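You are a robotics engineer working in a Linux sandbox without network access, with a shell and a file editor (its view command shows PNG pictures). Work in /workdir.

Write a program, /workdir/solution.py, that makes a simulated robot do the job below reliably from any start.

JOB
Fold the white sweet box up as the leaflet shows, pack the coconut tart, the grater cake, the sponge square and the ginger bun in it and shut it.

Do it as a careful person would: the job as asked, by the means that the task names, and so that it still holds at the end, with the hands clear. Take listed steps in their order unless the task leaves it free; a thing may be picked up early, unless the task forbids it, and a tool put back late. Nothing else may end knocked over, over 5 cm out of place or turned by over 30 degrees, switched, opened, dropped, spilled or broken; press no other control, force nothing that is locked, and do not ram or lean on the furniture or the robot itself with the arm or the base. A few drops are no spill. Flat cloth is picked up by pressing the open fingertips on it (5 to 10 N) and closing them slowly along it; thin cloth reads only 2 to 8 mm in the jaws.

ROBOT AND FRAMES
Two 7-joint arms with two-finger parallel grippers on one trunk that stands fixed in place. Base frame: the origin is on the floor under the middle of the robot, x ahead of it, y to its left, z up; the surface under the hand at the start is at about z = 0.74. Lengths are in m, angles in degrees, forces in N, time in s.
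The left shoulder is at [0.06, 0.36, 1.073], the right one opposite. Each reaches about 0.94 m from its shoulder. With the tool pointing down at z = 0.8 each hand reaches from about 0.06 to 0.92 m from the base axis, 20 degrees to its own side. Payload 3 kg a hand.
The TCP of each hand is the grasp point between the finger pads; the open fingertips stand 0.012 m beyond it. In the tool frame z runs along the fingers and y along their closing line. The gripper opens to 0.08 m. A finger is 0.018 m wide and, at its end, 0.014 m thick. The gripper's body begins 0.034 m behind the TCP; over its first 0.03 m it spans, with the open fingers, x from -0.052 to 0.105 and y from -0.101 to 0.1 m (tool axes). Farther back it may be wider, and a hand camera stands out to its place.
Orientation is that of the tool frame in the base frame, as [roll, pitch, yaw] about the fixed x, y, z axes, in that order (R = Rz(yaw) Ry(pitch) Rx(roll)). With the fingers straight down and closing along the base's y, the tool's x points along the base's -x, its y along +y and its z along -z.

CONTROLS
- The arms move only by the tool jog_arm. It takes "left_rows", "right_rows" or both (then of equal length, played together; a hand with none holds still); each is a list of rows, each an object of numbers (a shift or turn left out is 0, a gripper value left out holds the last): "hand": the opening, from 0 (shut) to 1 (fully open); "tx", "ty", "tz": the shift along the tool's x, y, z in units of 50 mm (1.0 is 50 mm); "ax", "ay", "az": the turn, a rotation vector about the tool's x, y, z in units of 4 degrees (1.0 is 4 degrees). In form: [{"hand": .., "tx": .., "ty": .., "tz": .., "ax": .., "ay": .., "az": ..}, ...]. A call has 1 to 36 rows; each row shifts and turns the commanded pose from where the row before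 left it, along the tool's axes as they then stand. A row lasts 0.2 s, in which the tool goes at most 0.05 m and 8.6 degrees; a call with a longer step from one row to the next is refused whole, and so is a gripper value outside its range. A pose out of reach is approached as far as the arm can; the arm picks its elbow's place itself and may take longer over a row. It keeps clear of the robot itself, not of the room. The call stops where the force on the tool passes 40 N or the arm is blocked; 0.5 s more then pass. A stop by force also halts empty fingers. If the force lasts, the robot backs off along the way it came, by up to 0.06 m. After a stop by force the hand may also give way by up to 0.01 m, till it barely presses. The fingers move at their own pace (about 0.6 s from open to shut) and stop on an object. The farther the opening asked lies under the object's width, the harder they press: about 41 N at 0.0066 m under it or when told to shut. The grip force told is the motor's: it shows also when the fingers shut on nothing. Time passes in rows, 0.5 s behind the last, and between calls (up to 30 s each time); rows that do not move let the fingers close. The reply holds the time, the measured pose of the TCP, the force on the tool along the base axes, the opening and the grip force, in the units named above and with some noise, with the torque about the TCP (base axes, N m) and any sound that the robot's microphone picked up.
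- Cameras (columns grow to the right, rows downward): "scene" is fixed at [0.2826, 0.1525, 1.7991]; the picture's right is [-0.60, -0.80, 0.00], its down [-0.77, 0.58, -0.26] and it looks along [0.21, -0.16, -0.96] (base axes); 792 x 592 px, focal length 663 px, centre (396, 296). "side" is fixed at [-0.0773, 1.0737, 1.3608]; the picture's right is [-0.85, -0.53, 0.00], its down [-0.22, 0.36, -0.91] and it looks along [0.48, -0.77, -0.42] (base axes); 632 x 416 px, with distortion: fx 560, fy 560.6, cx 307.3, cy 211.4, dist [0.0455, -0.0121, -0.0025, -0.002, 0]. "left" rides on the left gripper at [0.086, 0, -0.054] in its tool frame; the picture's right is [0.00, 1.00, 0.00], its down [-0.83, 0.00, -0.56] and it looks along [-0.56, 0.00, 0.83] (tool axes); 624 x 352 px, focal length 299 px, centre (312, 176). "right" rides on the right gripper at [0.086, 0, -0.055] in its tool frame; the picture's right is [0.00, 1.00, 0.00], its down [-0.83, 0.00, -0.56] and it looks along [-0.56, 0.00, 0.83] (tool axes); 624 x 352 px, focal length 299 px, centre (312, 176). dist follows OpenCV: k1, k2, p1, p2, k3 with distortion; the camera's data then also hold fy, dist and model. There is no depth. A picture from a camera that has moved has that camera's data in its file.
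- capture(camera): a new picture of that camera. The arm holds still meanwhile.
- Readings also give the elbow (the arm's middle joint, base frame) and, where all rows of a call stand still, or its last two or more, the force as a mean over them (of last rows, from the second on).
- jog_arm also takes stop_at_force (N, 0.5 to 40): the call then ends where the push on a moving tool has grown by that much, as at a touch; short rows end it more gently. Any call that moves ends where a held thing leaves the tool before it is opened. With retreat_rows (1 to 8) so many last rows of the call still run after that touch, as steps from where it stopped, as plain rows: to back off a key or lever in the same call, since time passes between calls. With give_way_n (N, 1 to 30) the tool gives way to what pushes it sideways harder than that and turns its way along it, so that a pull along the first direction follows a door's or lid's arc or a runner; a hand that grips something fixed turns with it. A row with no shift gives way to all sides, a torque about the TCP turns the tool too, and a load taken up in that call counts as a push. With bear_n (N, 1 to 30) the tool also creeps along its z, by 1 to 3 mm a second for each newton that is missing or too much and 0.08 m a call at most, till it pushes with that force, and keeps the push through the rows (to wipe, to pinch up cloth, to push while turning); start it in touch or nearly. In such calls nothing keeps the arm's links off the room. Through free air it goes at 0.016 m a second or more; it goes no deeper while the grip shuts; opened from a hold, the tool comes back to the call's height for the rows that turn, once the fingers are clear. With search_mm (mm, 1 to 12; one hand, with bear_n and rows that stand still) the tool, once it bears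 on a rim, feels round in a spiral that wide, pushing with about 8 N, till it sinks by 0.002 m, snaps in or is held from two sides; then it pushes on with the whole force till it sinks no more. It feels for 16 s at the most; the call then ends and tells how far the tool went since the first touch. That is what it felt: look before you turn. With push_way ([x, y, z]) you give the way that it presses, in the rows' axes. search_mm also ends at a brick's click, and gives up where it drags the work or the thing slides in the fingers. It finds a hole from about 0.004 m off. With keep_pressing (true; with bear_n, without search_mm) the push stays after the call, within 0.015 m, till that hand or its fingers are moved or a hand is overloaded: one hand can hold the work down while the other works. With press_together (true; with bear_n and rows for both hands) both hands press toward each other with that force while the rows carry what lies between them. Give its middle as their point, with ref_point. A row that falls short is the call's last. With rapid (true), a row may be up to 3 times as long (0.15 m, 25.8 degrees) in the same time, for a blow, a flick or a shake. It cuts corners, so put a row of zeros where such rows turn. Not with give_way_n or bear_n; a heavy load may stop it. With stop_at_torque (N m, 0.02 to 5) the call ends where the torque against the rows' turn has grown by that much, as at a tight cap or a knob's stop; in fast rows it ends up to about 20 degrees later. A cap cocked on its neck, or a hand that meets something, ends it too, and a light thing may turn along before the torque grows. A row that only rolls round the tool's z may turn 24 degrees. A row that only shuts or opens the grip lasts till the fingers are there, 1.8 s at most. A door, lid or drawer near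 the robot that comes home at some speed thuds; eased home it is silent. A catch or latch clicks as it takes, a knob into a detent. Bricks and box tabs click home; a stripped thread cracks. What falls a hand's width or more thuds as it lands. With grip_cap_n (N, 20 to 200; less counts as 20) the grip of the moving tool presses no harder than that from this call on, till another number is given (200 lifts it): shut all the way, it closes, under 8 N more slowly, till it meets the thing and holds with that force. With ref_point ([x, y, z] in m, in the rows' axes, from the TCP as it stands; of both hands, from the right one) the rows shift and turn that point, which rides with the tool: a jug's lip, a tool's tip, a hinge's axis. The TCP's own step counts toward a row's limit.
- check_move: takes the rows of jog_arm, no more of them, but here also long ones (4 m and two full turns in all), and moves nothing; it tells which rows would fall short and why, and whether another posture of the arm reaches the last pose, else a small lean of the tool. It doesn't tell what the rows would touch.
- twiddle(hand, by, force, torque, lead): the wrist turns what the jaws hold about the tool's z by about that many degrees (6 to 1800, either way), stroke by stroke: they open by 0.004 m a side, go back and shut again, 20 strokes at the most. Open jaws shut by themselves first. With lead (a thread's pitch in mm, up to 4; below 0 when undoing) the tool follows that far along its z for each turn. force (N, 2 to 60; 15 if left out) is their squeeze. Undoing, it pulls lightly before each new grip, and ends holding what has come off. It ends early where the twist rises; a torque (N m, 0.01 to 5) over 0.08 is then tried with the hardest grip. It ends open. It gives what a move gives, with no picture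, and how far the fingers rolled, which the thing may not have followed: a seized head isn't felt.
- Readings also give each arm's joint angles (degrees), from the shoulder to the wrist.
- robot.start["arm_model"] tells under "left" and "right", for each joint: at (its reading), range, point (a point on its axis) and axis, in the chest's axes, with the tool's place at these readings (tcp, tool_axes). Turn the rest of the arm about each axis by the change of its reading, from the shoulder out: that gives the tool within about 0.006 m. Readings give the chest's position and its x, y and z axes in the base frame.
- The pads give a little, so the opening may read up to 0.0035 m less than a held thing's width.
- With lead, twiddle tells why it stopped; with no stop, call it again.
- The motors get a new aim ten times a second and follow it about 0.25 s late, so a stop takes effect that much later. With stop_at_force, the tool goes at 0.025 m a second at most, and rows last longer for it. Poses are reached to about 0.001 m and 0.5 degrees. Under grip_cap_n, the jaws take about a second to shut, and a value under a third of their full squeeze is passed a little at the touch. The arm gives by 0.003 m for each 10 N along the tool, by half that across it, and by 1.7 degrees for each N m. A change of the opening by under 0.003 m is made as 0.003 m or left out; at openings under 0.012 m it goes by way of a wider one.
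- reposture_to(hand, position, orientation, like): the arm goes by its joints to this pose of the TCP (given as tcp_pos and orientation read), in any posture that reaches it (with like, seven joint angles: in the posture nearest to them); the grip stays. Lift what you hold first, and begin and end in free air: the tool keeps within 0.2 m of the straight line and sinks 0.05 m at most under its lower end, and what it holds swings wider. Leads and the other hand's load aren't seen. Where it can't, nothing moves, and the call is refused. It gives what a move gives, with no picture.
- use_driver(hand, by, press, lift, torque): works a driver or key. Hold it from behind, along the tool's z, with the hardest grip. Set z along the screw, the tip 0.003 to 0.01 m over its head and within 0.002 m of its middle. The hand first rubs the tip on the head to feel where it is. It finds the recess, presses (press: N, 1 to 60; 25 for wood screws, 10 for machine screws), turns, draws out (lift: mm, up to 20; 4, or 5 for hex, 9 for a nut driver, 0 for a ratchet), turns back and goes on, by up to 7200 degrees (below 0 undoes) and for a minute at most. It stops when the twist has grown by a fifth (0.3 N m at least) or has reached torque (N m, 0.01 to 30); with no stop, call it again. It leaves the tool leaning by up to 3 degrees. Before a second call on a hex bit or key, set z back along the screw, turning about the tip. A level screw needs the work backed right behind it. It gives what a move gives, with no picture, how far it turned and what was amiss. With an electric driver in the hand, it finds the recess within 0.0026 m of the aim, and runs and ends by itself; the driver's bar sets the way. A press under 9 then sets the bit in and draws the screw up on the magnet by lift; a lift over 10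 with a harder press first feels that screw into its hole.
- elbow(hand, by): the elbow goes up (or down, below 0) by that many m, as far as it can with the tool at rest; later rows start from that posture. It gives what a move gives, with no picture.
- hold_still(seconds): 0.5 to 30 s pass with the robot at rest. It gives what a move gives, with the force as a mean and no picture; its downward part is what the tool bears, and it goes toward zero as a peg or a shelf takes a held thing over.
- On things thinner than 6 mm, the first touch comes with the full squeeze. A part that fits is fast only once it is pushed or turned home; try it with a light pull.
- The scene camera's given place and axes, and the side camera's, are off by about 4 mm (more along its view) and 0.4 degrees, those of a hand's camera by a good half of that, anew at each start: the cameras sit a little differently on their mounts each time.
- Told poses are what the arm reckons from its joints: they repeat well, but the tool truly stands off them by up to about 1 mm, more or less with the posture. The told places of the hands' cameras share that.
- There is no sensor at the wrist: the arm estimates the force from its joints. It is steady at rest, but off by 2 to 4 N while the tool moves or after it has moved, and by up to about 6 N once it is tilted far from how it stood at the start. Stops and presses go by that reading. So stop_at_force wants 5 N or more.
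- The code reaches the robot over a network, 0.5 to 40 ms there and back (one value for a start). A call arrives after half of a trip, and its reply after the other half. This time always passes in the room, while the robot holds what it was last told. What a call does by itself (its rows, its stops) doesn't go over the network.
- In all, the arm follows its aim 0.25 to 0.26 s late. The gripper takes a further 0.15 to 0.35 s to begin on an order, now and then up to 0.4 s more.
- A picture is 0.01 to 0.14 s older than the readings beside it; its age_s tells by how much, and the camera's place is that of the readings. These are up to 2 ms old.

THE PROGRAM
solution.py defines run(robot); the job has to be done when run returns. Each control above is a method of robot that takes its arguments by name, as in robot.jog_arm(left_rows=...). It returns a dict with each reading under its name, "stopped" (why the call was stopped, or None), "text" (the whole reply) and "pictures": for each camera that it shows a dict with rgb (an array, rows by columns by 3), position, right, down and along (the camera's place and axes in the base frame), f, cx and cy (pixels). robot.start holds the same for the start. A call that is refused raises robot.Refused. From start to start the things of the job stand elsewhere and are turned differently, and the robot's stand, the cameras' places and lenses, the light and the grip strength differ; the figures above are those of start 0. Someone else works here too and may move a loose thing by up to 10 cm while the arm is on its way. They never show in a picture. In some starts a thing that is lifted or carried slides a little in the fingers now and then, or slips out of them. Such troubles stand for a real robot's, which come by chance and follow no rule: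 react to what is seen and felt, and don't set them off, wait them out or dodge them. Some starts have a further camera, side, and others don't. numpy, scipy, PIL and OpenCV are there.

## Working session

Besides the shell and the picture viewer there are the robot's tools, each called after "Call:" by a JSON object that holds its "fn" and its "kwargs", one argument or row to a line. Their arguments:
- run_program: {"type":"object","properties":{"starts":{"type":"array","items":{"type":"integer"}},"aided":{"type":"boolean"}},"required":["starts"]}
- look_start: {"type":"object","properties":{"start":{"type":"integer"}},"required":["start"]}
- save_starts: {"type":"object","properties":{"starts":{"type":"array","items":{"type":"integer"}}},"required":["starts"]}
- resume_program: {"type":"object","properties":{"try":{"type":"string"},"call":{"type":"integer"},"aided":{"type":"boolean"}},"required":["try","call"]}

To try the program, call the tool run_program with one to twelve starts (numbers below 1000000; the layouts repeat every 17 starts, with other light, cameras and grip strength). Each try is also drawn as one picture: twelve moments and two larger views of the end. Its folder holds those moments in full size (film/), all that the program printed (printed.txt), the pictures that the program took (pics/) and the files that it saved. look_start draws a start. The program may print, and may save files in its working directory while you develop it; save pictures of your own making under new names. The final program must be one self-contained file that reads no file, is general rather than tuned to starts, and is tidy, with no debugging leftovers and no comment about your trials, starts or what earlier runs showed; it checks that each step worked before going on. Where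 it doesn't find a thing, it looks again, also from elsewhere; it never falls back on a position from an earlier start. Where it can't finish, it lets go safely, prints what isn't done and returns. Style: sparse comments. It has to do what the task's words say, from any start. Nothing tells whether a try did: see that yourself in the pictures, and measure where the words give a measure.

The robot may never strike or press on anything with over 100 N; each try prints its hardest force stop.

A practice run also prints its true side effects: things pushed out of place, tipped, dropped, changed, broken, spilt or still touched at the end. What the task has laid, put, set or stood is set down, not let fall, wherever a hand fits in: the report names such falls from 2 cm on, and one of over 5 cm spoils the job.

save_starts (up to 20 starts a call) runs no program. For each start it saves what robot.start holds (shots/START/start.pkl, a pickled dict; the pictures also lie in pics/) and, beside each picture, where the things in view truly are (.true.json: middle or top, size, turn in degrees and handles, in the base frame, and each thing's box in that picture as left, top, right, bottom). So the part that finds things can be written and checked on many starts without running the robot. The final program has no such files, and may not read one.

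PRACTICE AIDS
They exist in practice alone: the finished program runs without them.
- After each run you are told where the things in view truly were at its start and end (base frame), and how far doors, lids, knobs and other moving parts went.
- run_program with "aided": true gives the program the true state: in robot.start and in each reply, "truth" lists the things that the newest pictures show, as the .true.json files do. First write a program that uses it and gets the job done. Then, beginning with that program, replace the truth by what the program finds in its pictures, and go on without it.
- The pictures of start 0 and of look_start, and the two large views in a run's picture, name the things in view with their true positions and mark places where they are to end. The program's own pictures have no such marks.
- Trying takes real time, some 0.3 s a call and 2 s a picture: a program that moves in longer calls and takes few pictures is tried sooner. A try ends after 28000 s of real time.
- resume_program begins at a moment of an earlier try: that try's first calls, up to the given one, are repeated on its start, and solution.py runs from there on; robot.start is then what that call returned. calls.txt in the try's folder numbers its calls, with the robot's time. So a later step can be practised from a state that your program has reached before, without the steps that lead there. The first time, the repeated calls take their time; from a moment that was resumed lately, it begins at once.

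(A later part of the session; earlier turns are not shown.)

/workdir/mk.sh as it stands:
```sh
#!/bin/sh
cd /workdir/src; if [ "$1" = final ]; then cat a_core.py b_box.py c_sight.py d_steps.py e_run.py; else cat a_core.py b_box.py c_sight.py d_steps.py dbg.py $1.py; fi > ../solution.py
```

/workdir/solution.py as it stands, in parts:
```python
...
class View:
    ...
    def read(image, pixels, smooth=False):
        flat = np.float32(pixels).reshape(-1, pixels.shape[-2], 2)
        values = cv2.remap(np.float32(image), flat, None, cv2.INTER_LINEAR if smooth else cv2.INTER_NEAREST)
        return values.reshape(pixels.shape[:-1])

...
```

```bash
cd /workdir; sed -n 500,982p src/d_steps.py; cat src/dbg.py src/t_all.py src/e_run.py
```

```text
        for hand, v in zip(HANDS, (140, -140)):
            for yaws in ((-80, -55, -30), (0, 25), (80, 55, 110)):
                with suppress(Trouble):
                    plan = self.choose({(yaw, lean): [gaze((80, v, 0), yaw, d, lean) for d in (330, 150)]
                                        for yaw in yaws for lean in (0, 20, -12)}, [hand])
                    close.append(self.view(self.start(plan)))
                    self.go(hand, plan.poses[1])
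                    close.append(self.view(hand))
                    self.go(hand, plan.poses[0])
        if self.fit(self.blind(close)) < 0.7:
            raise Trouble('the blank was not found')
        self.learn(1)
        self.doubt = dict.fromkeys(CREASES, 0.7)
        self.note_box()
        for name in SWEETS:
            self.find_sweet(views, name)

    def lift_far_side(self):
        if self.room(self.spot, ['far flip', 'stroke']) < 8:
            self.nudge()
        self.hold_down('stroke', depth=9)
        hand, roll = self.begin(stroke_ways())
        for squeeze in SQUEEZES:
            held = self.stroke(hand, side(1, roll, 25), 48, squeeze)
            self.expect('far side', 22 if held else 4)
            self.look(hand, self.holder, loose=['far side'])
            if self.angles['far side'] > 14:
                return self.let_go(self.holder)
        raise Trouble('the far side slips off the pad')

    def fold_side(self, s):
        name = SIDES[s] + ' side'
        for _ in range(3):
            if self.angles[name] < 12:
                self.lift_far_side() if s > 0 else self.lift_near_side()
            hand, (roll, top) = self.begin(flip_ways(s))
            a, depth = self.flip(hand, side(s, roll), self.angles[name])
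            self.expect(name, self.bend(hand, side(s, roll), a, top, depth))
            self.look(hand, 'scene', loose=[name])
            if self.angles[name] > 52:
                return
        raise Trouble(f'the {name} does not stay up')

    def lift_near_side(self):
        self.make_room(TRAY_SPOT, 'tilt', 'near flip', 'back', 'front', 'lid')
        self.hold_down('tilt', 0)
        hand, roll = self.begin(tilt_ways())
        crease = side(1, roll, 22)
        self.seize(hand, crease.pinch(70), opening=40)
        self.swing(hand, crease, 70, 90)
        self.go(hand, *[tilted(crease, t) for t in span(0, 48, 8)], step=10)
        self.wait(3)
        self.st('tilt', *HANDS)  #D
        self.go(hand, *[tilted(crease, t) for t in span(48, 24, 8)], step=15)
        holder = self.holder
        self.shift(holder, dz=30, step=6)
        self.shift(holder, -30, -60, 50)
        self.holder = None
        self.go(hand, tilted(crease, 12), tilted(crease, 2), step=15)
        self.go(hand, tilted(crease, 0), step=3)
        self.swing(hand, crease, 90, 70)
        self.let_go(hand)
        self.expect('near side', 20)
        self.check('near side', 12, 45, *CAMERAS)
        self.make_room(TRAY_SPOT, 'near flip', 'back', 'front', 'lid')

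    def fold_back_corners(self):
        self.make_room(TRAY_SPOT, 'back', 'front', 'lid')
        self.hold_down('back', depth=7)
        for s in SIDES:
            self.once(self.overfold_side, s)
        for s in SIDES:
            self.once(self.fold_ear, s, 1)
        self.let_go(self.holder)

    def overfold_side(self, s):
        name = SIDES[s] + ' side'
        ways = overfold_ways(s, min(self.angles[name] + 8, 80))
        hand, yaw = self.begin(ways)
        way = ways[yaw]
        self.grip(hand, 0)
        self.go(hand, way[1], step=25)
        self.go(hand, *way[2:], step=10)
        self.wait(4)
        self.st('over', hand)  #D
        back = overfold_path(s, yaw, 78)[-2:1:-1]
        self.go(hand, *back, moved(back[-1], 8 * s), step=15)
        self.shift(hand, dz=60)
        self.expect(name, 88)
        ears = [f'{SIDES[s]} {end} ear' for end in ENDS.values()]
        for ear in ears:
            self.expect(ear, -10, 6)
        self.check(name, 76, 100, hand, self.holder)

    def fold_ear(self, s, e):
        name, top = f'{SIDES[s]} {ENDS[e]} ear', EAR_TOP[e]
        a, upright = self.angles[name], min(self.angles[SIDES[s] + ' side'], 86)
        hand, roll = self.begin(ear_ways(s, e, a, upright))

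        def turn(a, b):
            self.go(hand, *[ear_pose(s, e, roll, c, upright) for c in span(a, b, 8)], turn=8.3)

        self.seize(hand, ear_pose(s, e, roll, a, upright), opening=36)
        turn(a - 5, top)
        self.wait(3)
        self.st('ear', hand)  #D
        self.feel(hand)
        turn(top, 0.59 * top)
        self.let_go(hand, 60)
        self.expect(name, 0.59 * top - 3)
        self.check(name, 0.59 * top - 18, 0.59 * top + 15, hand, self.holder)

    def fold_front(self):
        self.make_room(TRAY_SPOT, 'front', 'lid')
        self.hold_down('front', depth=7)
        for s in SIDES:
            self.once(self.fold_ear, s, -1)
        self.once(self.raise_front)
        self.roll_front()

    def raise_front(self):
        hand, roll = self.begin(front_ways())
        crease = front_end(roll)
        for squeeze in SQUEEZES:
            if self.angles['top'] + self.angles['inner'] > 16:
                break
            held = self.stroke(hand, crease, 60, squeeze)
            self.expect('top', 21 if held else 4)
            self.expect('inner', 3 if held else 0, 1)
            self.look(hand, self.holder, loose=['top'])
        else:
            raise Trouble('the front strip slips off the pad')
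        self.flip(hand, crease, self.angles['top'] + self.angles['inner'])
        self.go(hand, *[end_pose(roll, 78 * t, 68 - 36 * t) for t in span(0, 1, 0.085)], step=8, turn=5)
        self.wait(3)
        self.st('front up', hand)  #D
        self.feel(hand)
        self.go(hand, *[end_pose(roll, front, 32) for front in span(78, 46, 8)], step=10)
        self.let_go(hand, 50)
        for name, a in (('front', 38), ('top', 26), ('inner', 6), ('far side', 84), ('near side', 84),
                        ('far front ear', 63), ('near front ear', 63)):
            self.expect(name, a, 4)
        self.check('front', 25, 70, hand, self.holder, loose=['top'])

    def ease(self, hand, pose):
        """Push the strip to a pose; where it catches on the ears, let them slip back and push again."""
        for _ in range(4):
            self.go(hand, pose, step=6)
            self.st('roll', hand)  #D
            if self.lag(hand)[2] < 7.5:
                return
            self.shift(hand, 0, -8, 12, step=6)
            self.st('eased', hand)  #D
        raise Trouble('the strip catches on the ears')

    def roll_front(self):
        front, bend = self.angles['front'], self.angles['top'] + self.angles['inner']
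        ways = roll_ways(front, bend)
        hand, roll = self.begin(ways)
        self.grip(hand, 52)
        self.go(hand, ways[roll][1], step=20)
        for stage in ROLL_OVER:
            if sum(stage[:2]) > front + bend:
                self.ease(hand, roll_pose(roll, *stage))
        self.go(hand, front_wall(roll, -85, 31), width=36, step=6)
        self.go(hand, front_wall(roll, -74, 17), step=4)
        self.st('hooked', hand)  #D
        self.let_go(self.holder)
        self.lock_front(hand, roll)

    def lock_front(self, hand, roll):
        """Pinch the wall together, then bear on its top with the palm while the tabs pass their slots."""
        clicks = self.clicks
        for z in (16, 11, 10, 10):
            self.go(hand, front_wall(roll, -83.5, z), step=3)
            self.grip(hand, 0)
            self.wait(2)
            self.st('pinched', hand)  #D
            shut = self.width(hand) < 10.5
            self.grip(hand, self.width(hand) + 5)
            if shut:
                break
        for width, z in ((10.3, 3), (9.6, 2), (10.8, 4), (0, 1), (10, 0), (0, 3)):
            self.go(hand, front_wall(roll, -83.5, z), step=3)
            self.st('palm', hand)  #D
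            self.grip(hand, width)
            self.wait(1)
            self.st('slot', hand)  #D
            self.grip(hand, 14)
            self.go(hand, front_wall(roll, -83.5, 7), step=1)
            if self.clicks >= clicks + 2:
                break
        else:
            self.go(hand, front_wall(roll, -55, 16), width=76)
            raise Trouble('the tabs do not click')
        self.go(hand, front_wall(roll, -83.5, 0), step=3)
        self.st('top', hand)  #D
        self.let_go(hand, 100)
        for name in ('front', 'top', 'inner', 'far side', 'near side', 'far front ear', 'near front ear'):
            self.expect(name, 89.5, 1)

    def fold_lid_parts(self):
        self.make_room(LID_SPOT, 'lid', 'bend')
        plan = self.pair('lid')[0]
        hand, self.grasp = self.arrive(plan), plan.poses[1]
        self.seize(hand, self.grasp, 9, 34)
        self.holder = hand
        self.once(self.fold_flap)
        for s in SIDES:
            self.once(self.fold_wing, s)
        self.raise_lid(100)
        self.let_go(hand)

    def tip(self, a, b):
        self.go(self.holder, *[tipped(self.grasp, t, t if max(a, b) > 15 else 1) for t in span(a - 0.1, b, 5)], turn=4)

    def fold_flap(self):
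        """Stand the back wall up by the flap; lay it down again to bend the flap over."""
        back, lid, bend = (self.angles[name] for name in ('back', 'lid', 'flap'))
        tip = max(0, 30 - back - lid)
        hand, roll = self.begin(flap_ways(back, lid, bend))
        crease = flap(roll)
        self.tip(0, tip)
        back -= tip / 10
        self.seize(hand, flap_pose(roll, back, lid, bend, tip), opening=76, back=50)
        steps, start = span(0, 1, 0.05), V(back, lid, bend)
        self.move({self.holder: [tipped(self.grasp, tip * (1 - t), tip * (1 - t)) for t in steps],
                   hand: [flap_pose(roll, *(start + (UPRIGHT - start) * t), tip * (1 - t)) for t in steps]}, step=20)
        self.wait(1)
        self.st('back up', *HANDS)  #D
        self.feel(hand)
        self.go(hand, *[flap_pose(roll, *(UPRIGHT * (1 - t) + V(0, 0, 70 * t))) for t in steps[:-1]], step=20)
        self.go(hand, crease.pinch(70, 15), step=6)
        self.swing(hand, crease, 70, 122, 15)
        self.st('122', *HANDS)  #D
        self.feel(hand)
        self.shift(hand, dz=-4, step=3)
        self.go(hand, crease.lay(124, -32, 3, 8, 25), width=8, step=3)
        self.go(hand, crease.lay(132, -31, 4, 8, 28), crease.lay(142, -26, 5, 8, 29), step=3)
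        self.go(hand, crease.lay(150, -12, 5, 16, 29), *[crease.lay(a, 0, 4, 16, 29) for a in span(150, 170, 6)],
                width=16, step=4)
        self.wait(4)
        self.st('flat', hand)  #D
        self.go(hand, *[crease.lay(a, 0, 0, 16, 29) for a in span(170, 135, 12)], step=6)
        self.shift(hand, dz=100, step=15)
        for name, a in (('flap', 100), ('back', 4), ('lid', 0)):
            self.expect(name, a, 4)
        self.check('flap', 88, 125, hand, 'scene')

    def fold_wing(self, s):
        """With the tray tipped the wing is off the table; the jaws close on it as the tray comes down."""
        name = SIDES[s] + ' wing'
        hand, roll = self.begin(wing_ways(s))
        crease = wing(s, roll)
        pinch = crease.pinch(70, 15)
        self.grip(hand, 50)
        self.tip(0, 12)
        self.go(hand, moved(pinch, 16 * s, 0, 70), moved(pinch, 16 * s), step=15)
        self.go(hand, moved(pinch, 8 * s), step=4)
        self.go(hand, moved(pinch, 4 * s), width=28, step=3)
        self.st('half', hand)  #D
        self.move({self.holder: [self.grasp], hand: [pinch]}, step=6, turn=4, widths={hand: 0})
        self.wait(0.5)
        self.st('down', *HANDS)  #D
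        self.feel(hand)
        self.expect(name, self.bend(hand, crease, 70, 122, 15))
        self.check(name, 58, 100, hand, 'scene')

    def raise_lid(self, top):
        """Push the lid up from behind, let its creases take a set and ease it back."""
        total = self.angles['back'] + self.angles['lid']
        tip = 30 if total < 22 else 0
        start = total - 22 if tip else total - 12
        ways = raise_ways(start, tip, top)
        hand, _ = self.begin(ways)
        self.grip(hand, 0)
        if tip:
            self.tip(0, tip)
        self.go(hand, behind(start, tip), step=20)
        self.go(hand, *[behind(a, tip) for a in span(start, total + 8, 5)], step=15)
        if tip:
            self.move({self.holder: [tipped(self.grasp, t, t) for t in span(tip, 0, 4)],
                       hand: [behind(total + 45 - t * 37 / tip, t) for t in span(tip, 0, 4)]}, step=15)
        self.go(hand, *[behind(a) for a in span(total + 8 + 37 * bool(tip), top, 6)], step=15)
        self.wait(4)
        self.st('raised', *HANDS)  #D
        rest = 0.75 * top - 38
        self.go(hand, *[behind(a) for a in span(top, rest - 10, 6)], step=15)
        self.shift(hand, dv=75, dz=30)
        self.expect('back', 0.75 * rest, 6)
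        self.expect('lid', 0.25 * rest, 6)
        self.check('back', 15, 90, 'scene', hand, self.holder, loose=['lid'])

    def bend_lid(self):
        self.make_room(SHUT_SPOT, 'bend', 'pack', 'shut')
        plan = self.pair('bend')[0]
        hand = self.arrive(plan)
        self.grip(hand, 40)
        self.go(hand, moved(plan.poses[1], dz=6))
        self.holder = hand
        self.go(hand, moved(plan.poses[1], dz=-4), step=3)
        self.st('rim', hand)  #D
        self.raise_lid(135)
        self.let_go(hand)
        self.make_room(SHUT_SPOT, 'shut', 'pack')
        self.make_room(SHUT_SPOT, 'pack', 'shut')

    def pack_ways(self, name):
        """Ways to take a sweet from where it stands to its place in the box."""
        point, turn = self.sweets[name]
        point, (u, v) = self.local((point, np.eye(3)))[0], SWEETS[name][3]
        ways = {}
        for lean in (0, 20):
            for grasp in turn - self.spot[2] + np.arange(0, 360, 90):
                for place in (45, 225) if u * v > 0 else (135, -45):
                    if v < 0 or sind(place) > 0:
                        g, d = foot(*point[:2], point[2] + 8 - lean / 7, tool(grasp, lean)), (V(u, v, 23), tool(place))
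                        ways[round(grasp), lean, place] = [raised(g, 110), g, raised(g), raised(d), d]
        return ways

    def locate(self, name):
        """Find a sweet, from ever more places."""
        self.things.pop(name, None)
        views = self.views('scene', *HANDS)
        if self.find_sweet(views, name):
            return
        self.park_both()
        views = self.views('scene')
        for hand, y in (('right', -200), ('left', 200)):
            if self.find_sweet(views, name):
                return
            self.start(self.choose({0: [self.local(gaze((600, y, self.table), 0, 450, 18))]}, [hand]))
            views = self.views(hand)
        if not self.find_sweet(views, name):
            raise Trouble(f'the {name} was not found')

    def pack(self, name):
        if name not in self.sweets:
            self.locate(name)
        near = ('board', *SWEETS)
        for _ in range(4):
            plan, was = self.choose(self.pack_ways(name), near=near), self.sweets.pop(name)
            hand = self.start(plan)
            self.grip(hand, 68)
            if not self.find_sweet(self.views(hand), name, was[0]):
                self.locate(name)
            log(self.n, 'sweet', self.sweet_error(name))  #D
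            if self.in_box(self.sweets[name][0]):
                return self.packed.add(name)
            if np.linalg.norm(self.sweets[name][0] - was[0]) < 12:
                break
        else:
            raise Trouble(f'the {name} does not stay put')
        ways = self.pack_ways(name)
        above, grasp, lifted, over, place = min(ways.values(), key=lambda way: sum(
            np.abs(way[k][1] - plan.poses[k][1]).sum() for k in (1, 4)))
        self.go(hand, above, grasp, step=18)
        del self.sweets[name]
        home, self.laden = self.world(grasp), hand
        try:
            self.take(hand, name)
            self.go(hand, lifted, step=15)
            self.keep(hand, name)
            self.go(hand, over, step=30)
            self.look(hand, 'scene')
            self.keep(hand, name)
            self.go(hand, over, moved(place, dz=8), step=18)
            self.go(hand, moved(place, dz=0.5), step=3)
            self.st('placed', hand)  #D
        except Trouble:
            if self.squeeze(hand) > 0.8:
                home = self.local(home)
                self.go(hand, raised(self.pose(hand)), raised(home), home, step=15)
            raise
        finally:
            self.laden = None
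            self.grip(hand, self.width(hand) + 14)
            self.go(hand, raised(self.pose(hand), 110), step=20)
        if not (self.find_sweet(self.views(hand), name, self.world(place)[0]) and self.in_box(self.sweets[name][0])):
            raise Trouble(f'the {name} is not in the box')
        log(self.n, 'sweet', self.sweet_error(name))  #D
        self.packed.add(name)

    def squeeze(self, hand):
        """The grip's force, as a mean of some readings."""
        return np.mean([self.call('hold_still', seconds=0.5)[hand + '_grip_force'] for _ in range(3)])

    def take(self, hand, name):
        """Close the jaws bit by bit till they hold the sweet too lightly to dent it."""
        for width in SWEETS[name][2]:
            self.grip(hand, width)
            self.wait(0.7)
            force = self.squeeze(hand)
            log(self.n, 'take', width, self.width(hand), force)  #D
            if force > 1.6 and width < 50:
                break
        self.keep(hand, name)

    def keep(self, hand, name):
        force = self.squeeze(hand)
        log(self.n, 'keep', self.width(hand), force)  #D
        if force < 0.8:
            raise Trouble(f'the {name} is not between the jaws')

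    def fold_lid_in(self):
        """Both hands press the wings in and take the lid down till the wings are inside the walls."""
        self.make_room(SHUT_SPOT, 'shut')
        self.park_both()
        self.peek(HANDS, (0, 130, 70), (20, -20, 50), 380)
        self.look(*CAMERAS, loose=['back', 'lid'])
        back, lid = self.angles['back'], self.angles['lid']
        plans = self.choose_pair('right', cheek_ways(-1, back, lid), cheek_ways(1, back, lid), together=True)
        self.start(plans[0])
        self.start(plans[1], True)
        if self.look(*CAMERAS) > 20:
            raise Trouble('the box has been moved')

        def both(stages, **options):
            self.move({plan.hand: [cheek(s, *stage, plan.key) for stage in stages] for s, plan in zip((-1, 1), plans)}, **options)

        back, lid = self.angles['back'], self.angles['lid']
        both([(back, lid, 115)], widths=dict.fromkeys(HANDS, 0), step=15)
        both([(back, lid, 96)], step=10)
        both([(back, lid, 77.5)], step=3)
        self.st('squeezed', *HANDS)  #D
        for stage in LID_PATH:
            if sum(stage) > back + lid + 8:
                both([(*stage, 77.5)], step=8)
                self.st('path', *HANDS)  #D
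        both([(*LID_PATH[-1], 100)], step=8)
        self.move({hand: [moved(self.pose(hand), dz=70)] for hand in HANDS})
        for name, a in (('back', 90), ('lid', 67), ('far wing', 90), ('near wing', 90)):
            self.expect(name, a)
        self.check('lid', 52, 95, *CAMERAS, loose=['back'])

    def shut_lid(self):
        lid = min(self.angles['lid'], 85)
        hand, yaw = self.begin(press_ways(lid))
        self.grip(hand, 0)
        self.go(hand, moved(lid_press(lid, yaw), dz=12), step=20)
        self.go(hand, *[lid_press(a, yaw) for a in span(lid - 4, 91.5, 4)], step=3)
        self.wait(4)
        self.st('pressed', hand)  #D
        self.shift(hand, dz=80)
        self.expect('lid', 90)
        self.expect('flap', 92)
        self.check('lid', 87, 180, self.peek(HANDS, (0, -30, 40), (20, 40, 0, -20, 160), 240, (-25, -15)), 'scene')

    def steps(self):
        return [(self.survey,), (self.fold_side, 1), (self.fold_side, -1), (self.fold_back_corners,), (self.fold_front,),
                (self.fold_lid_parts,), (self.bend_lid,), *[(self.pack, name) for name in SWEETS],
                (self.fold_lid_in,), (self.shut_lid,)]

    def recover(self):
        """Let go, and find out how things stand now."""
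        self.withdraw()
        if self.top:
            views = self.views('scene')
            for hand, yaws in zip(HANDS, ((-40, -70), (50, 20))):
                with suppress(Trouble):
                    views += self.views(self.peek([hand], (0, 40, 20), yaws, 400))
            self.look(views=views, loose=self.worked)

    def attempt(self, step, *args):
        for tries in range(TRIES):
            try:
                if tries:
                    self.recover()
                self.once(step, *args)
                return True
            except Trouble as trouble:
                print(f'{step.__name__}: {trouble}')
                log(self.n, 'TROUBLE', trouble)  #D
                self.st('halt', *HANDS)  #D
        return False

    def work(self):
        steps = self.steps()
        while steps and self.attempt(*steps[0]):
            steps.pop(0)
        with suppress(Trouble):
            self.withdraw()
        print('Not done: ' + ', '.join(' '.join([step.__name__, *map(str, args)]) for step, *args in steps) if steps else 'Done.')

import pickle,time,copy
np.set_printoptions(suppress=True, precision=1, linewidth=200)
LOG=open('log.txt','w')
def log(*a): print(*a,file=LOG,flush=True)
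SHORT={'right side':'RS','left side':'LS','right back ear':'RB','left back ear':'LB','right front ear':'RF','left front ear':'LF','front wall':'FW','wall top':'WT','inner wall':'IW','back wall':'BW','lid':'LID','lid flap':'FL','right lid wing':'RW','left lid wing':'LW'}
MINE={'far side':'RS','near side':'LS','far back ear':'RB','near back ear':'LB','far front ear':'RF','near front ear':'LF','front':'FW','top':'WT','inner':'IW','back':'BW','lid':'LID','flap':'FL','far wing':'RW','near wing':'LW'}
KEEP=('spot','angles','doubt','fix','trust','things','top','sweets','table','done','packed','holder','clicks','grasp')
CHEAT=False; PEEK=()
class Debug:
    truth={}; seen=set(); n=0; pics=0
    def note(s,rep):
        if rep.get('truth'):
            s.seen=set()
            for t in rep['truth']: s.truth[t['name']]=t; s.seen.add(t['name'])
    def call(s,name,**kw):
        try: rep=super().call(name,**kw)
        except Trouble as t: s.n+=1; log(s.n,'REFUSED',t); raise
        s.n+=1; s.note(rep)
        extra=[l for l in rep['text'].split('\n') if l.strip() and not l.startswith(('t:','left_','right_','chest','stopped','left joints','right joints','picture','stops so far'))]
        if name=='capture': extra=[]; s.rep=rep; s.pics+=1
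        if extra or rep['stopped']: log(s.n,name,'TEXT',extra,'STOP',rep['stopped'])
        if name=='reposture_to':
            d=np.abs(s.joints(kw['hand'])-kw['like']).max()
            if d>8: log(s.n,'repost',kw['hand'],s.joints(kw['hand']),V(*kw['like']))
        return rep
    def state(s): return copy.deepcopy({k:getattr(s,k) for k in KEEP if hasattr(s,k)})
    def view(s,camera):
        v=super().view(camera); v.n=s.n
        pic=dict(s.rep['pictures'][camera]); pic['rgb']=cv2.imencode('.png',pic['rgb'])[1]
        pickle.dump(({k:x for k,x in s.last.items() if k not in ('pictures','text','truth')},camera,pic),open(f'v{s.n}.pkl','wb'))
        return v
    def true_angles(s): return {m:s.truth[k]['now'] for m,c in MINE.items() for k in ['white sweet box '+{v:k for k,v in SHORT.items()}[c]] if k in s.seen}
    def true_frame(s):
        B=s.truth['white sweet box']; x,y=np.array(B['centre'][:2])*1000; yaw=B['yaw']; ys=[]
        for a,b_,off in (('left side','right side',0),('front wall','back wall',-90)):
            a,b_='white sweet box '+a,'white sweet box '+b_
            if a in s.seen and b_ in s.seen:
                d=np.array(s.truth[b_]['pivot'])-s.truth[a]['pivot']; ys.append(np.degrees(np.arctan2(d[1],d[0]))+off)
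        return V(x,y,np.mean([yaw]+[q for q in ys if abs(q-yaw)<1]))
    def fit(s,views,*a,**k):
        s.used=views; s.share=super().fit(views,*a,**k); return s.share
    def errs(s,loose=()):
        T=s.true_angles()
        e='' if 'white sweet box' not in s.seen else s.spot-s.true_frame()
        return f"sh{s.share:.2f} {s.spot.round()} err{e} "+' '.join(f"{MINE[c]}={a:.0f}"+(f"({T[c]:.0f})" if c in T else '')+(f"~{s.spread[c]:.1f}" if c in loose else '') for c,a in s.angles.items() if c in loose or abs(a-T.get(c,a))>4)
    def look(s,*hands,loose=(),views=None):
        st=s.state(); t=time.process_time(); views=views or s.views(*hands)
        pickle.dump((st,[v.n for v in views],loose,s.true_angles(),s.true_frame() if 'white sweet box' in s.seen else None),open(f'look{s.n}.pkl','wb'))
        try: d=super().look(*hands,loose=loose,views=views)
        except Trouble:
            log(s.n,'LOOK FAILED',s.errs(loose)); d=0
            if not CHEAT: raise
        log(s.n,'look',''.join(v.camera[0] for v in views),'d%.0f'%d,s.errs(loose),'%.1fs'%(time.process_time()-t))
        if CHEAT:
            for k,a in s.true_angles().items():
                if abs(a-s.angles[k])>9: log('  CHEAT',k); s.angles[k]=a
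            if 'white sweet box' in s.seen and np.abs((s.spot-s.true_frame())*(1,1,2)).max()>4: log('  CHEAT spot'); s.spot=s.true_frame(); d=0
        return d
    def st(s,tag,*hs):
        if tag in PEEK: s.cap('scene')
        B=s.truth.get('white sweet box')
        bx='' if B is None else f"box{s.axes.T@(np.array(B['centre'])*1000-s.origin)} {B['yaw']-s.spot[2]:.0f} t{B['tilt']}"
        log(s.n,tag,*[f"{h[0]}{s.local(s.true(h,s.measured(h)))[0].round()} e{s.lag(h)} w{s.width(h):.1f}/{s.last[h+'_grip_force']:.0f}" for h in hs],' '.join(f"{SHORT[k[16:]]}{'' if k in s.seen else '?'}={t['now']:.0f}" for k,t in s.truth.items() if 'now' in t and abs(t['now'])>1.4),bx)
    def hold_down(s,*a,**k):
        if not s.holder: super().hold_down(*a,**k)
    def cap(s,c): return s.call('capture',camera=c)['pictures'][c]
    def start(s,plan,busy=False):
        log(s.n,'plan',plan.hand[0],plan.key,'room %.0f'%plan.room)
        return super().start(plan,busy)
    def sweet_error(s,name):
        p,y=s.sweets[name]; T=s.truth.get(name)
        return (name,s.local((p,np.eye(3)))[0])+((p[:2]-1000*V(*T['centre'][:2]),round((y-T['yaw']+45)%90-45),T['centre'][2],T.get('tilt')) if name in s.seen else ())
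    def once(s,step,*args):
        pickle.dump((s.state(),s.aim,{k:x for k,x in s.last.items() if k not in ('pictures','text','truth')}),open(f'state{s.n}.pkl','wb')); super().once(step,*args)
    def make_room(s,*a):
        if s.holder: return
        t=time.process_time(); super().make_room(*a); log(s.n,'make_room',a[1],'%.1fs'%(time.process_time()-t))
class Bot(Debug,Job): pass
TRIES=1
RESUME=None
def run(robot):
    b=Bot(robot); b.note(robot.start)
    if RESUME:
        import base64
        n,blob=RESUME; st,aim,*_=pickle.loads(base64.b64decode(blob)); b.n=n
        for k,v in st.items(): setattr(b,k,v)
        if b.holder:
            h=b.holder; p,R=b.aim[h]; b.aim[h]=aim[h]
        prep(b)
    if TRIES==1: b.withdraw=lambda: None
    b.work()
    log('END t=%.0f pics %d'%(b.last['t'],b.pics))
def prep(b): pass


def run(robot):
    Job(robot).work()
```

```bash
cd /workdir; ./mk.sh t_all; python -c "import ast;ast.parse(open('solution.py').read())"
```

```text
(no output)
```

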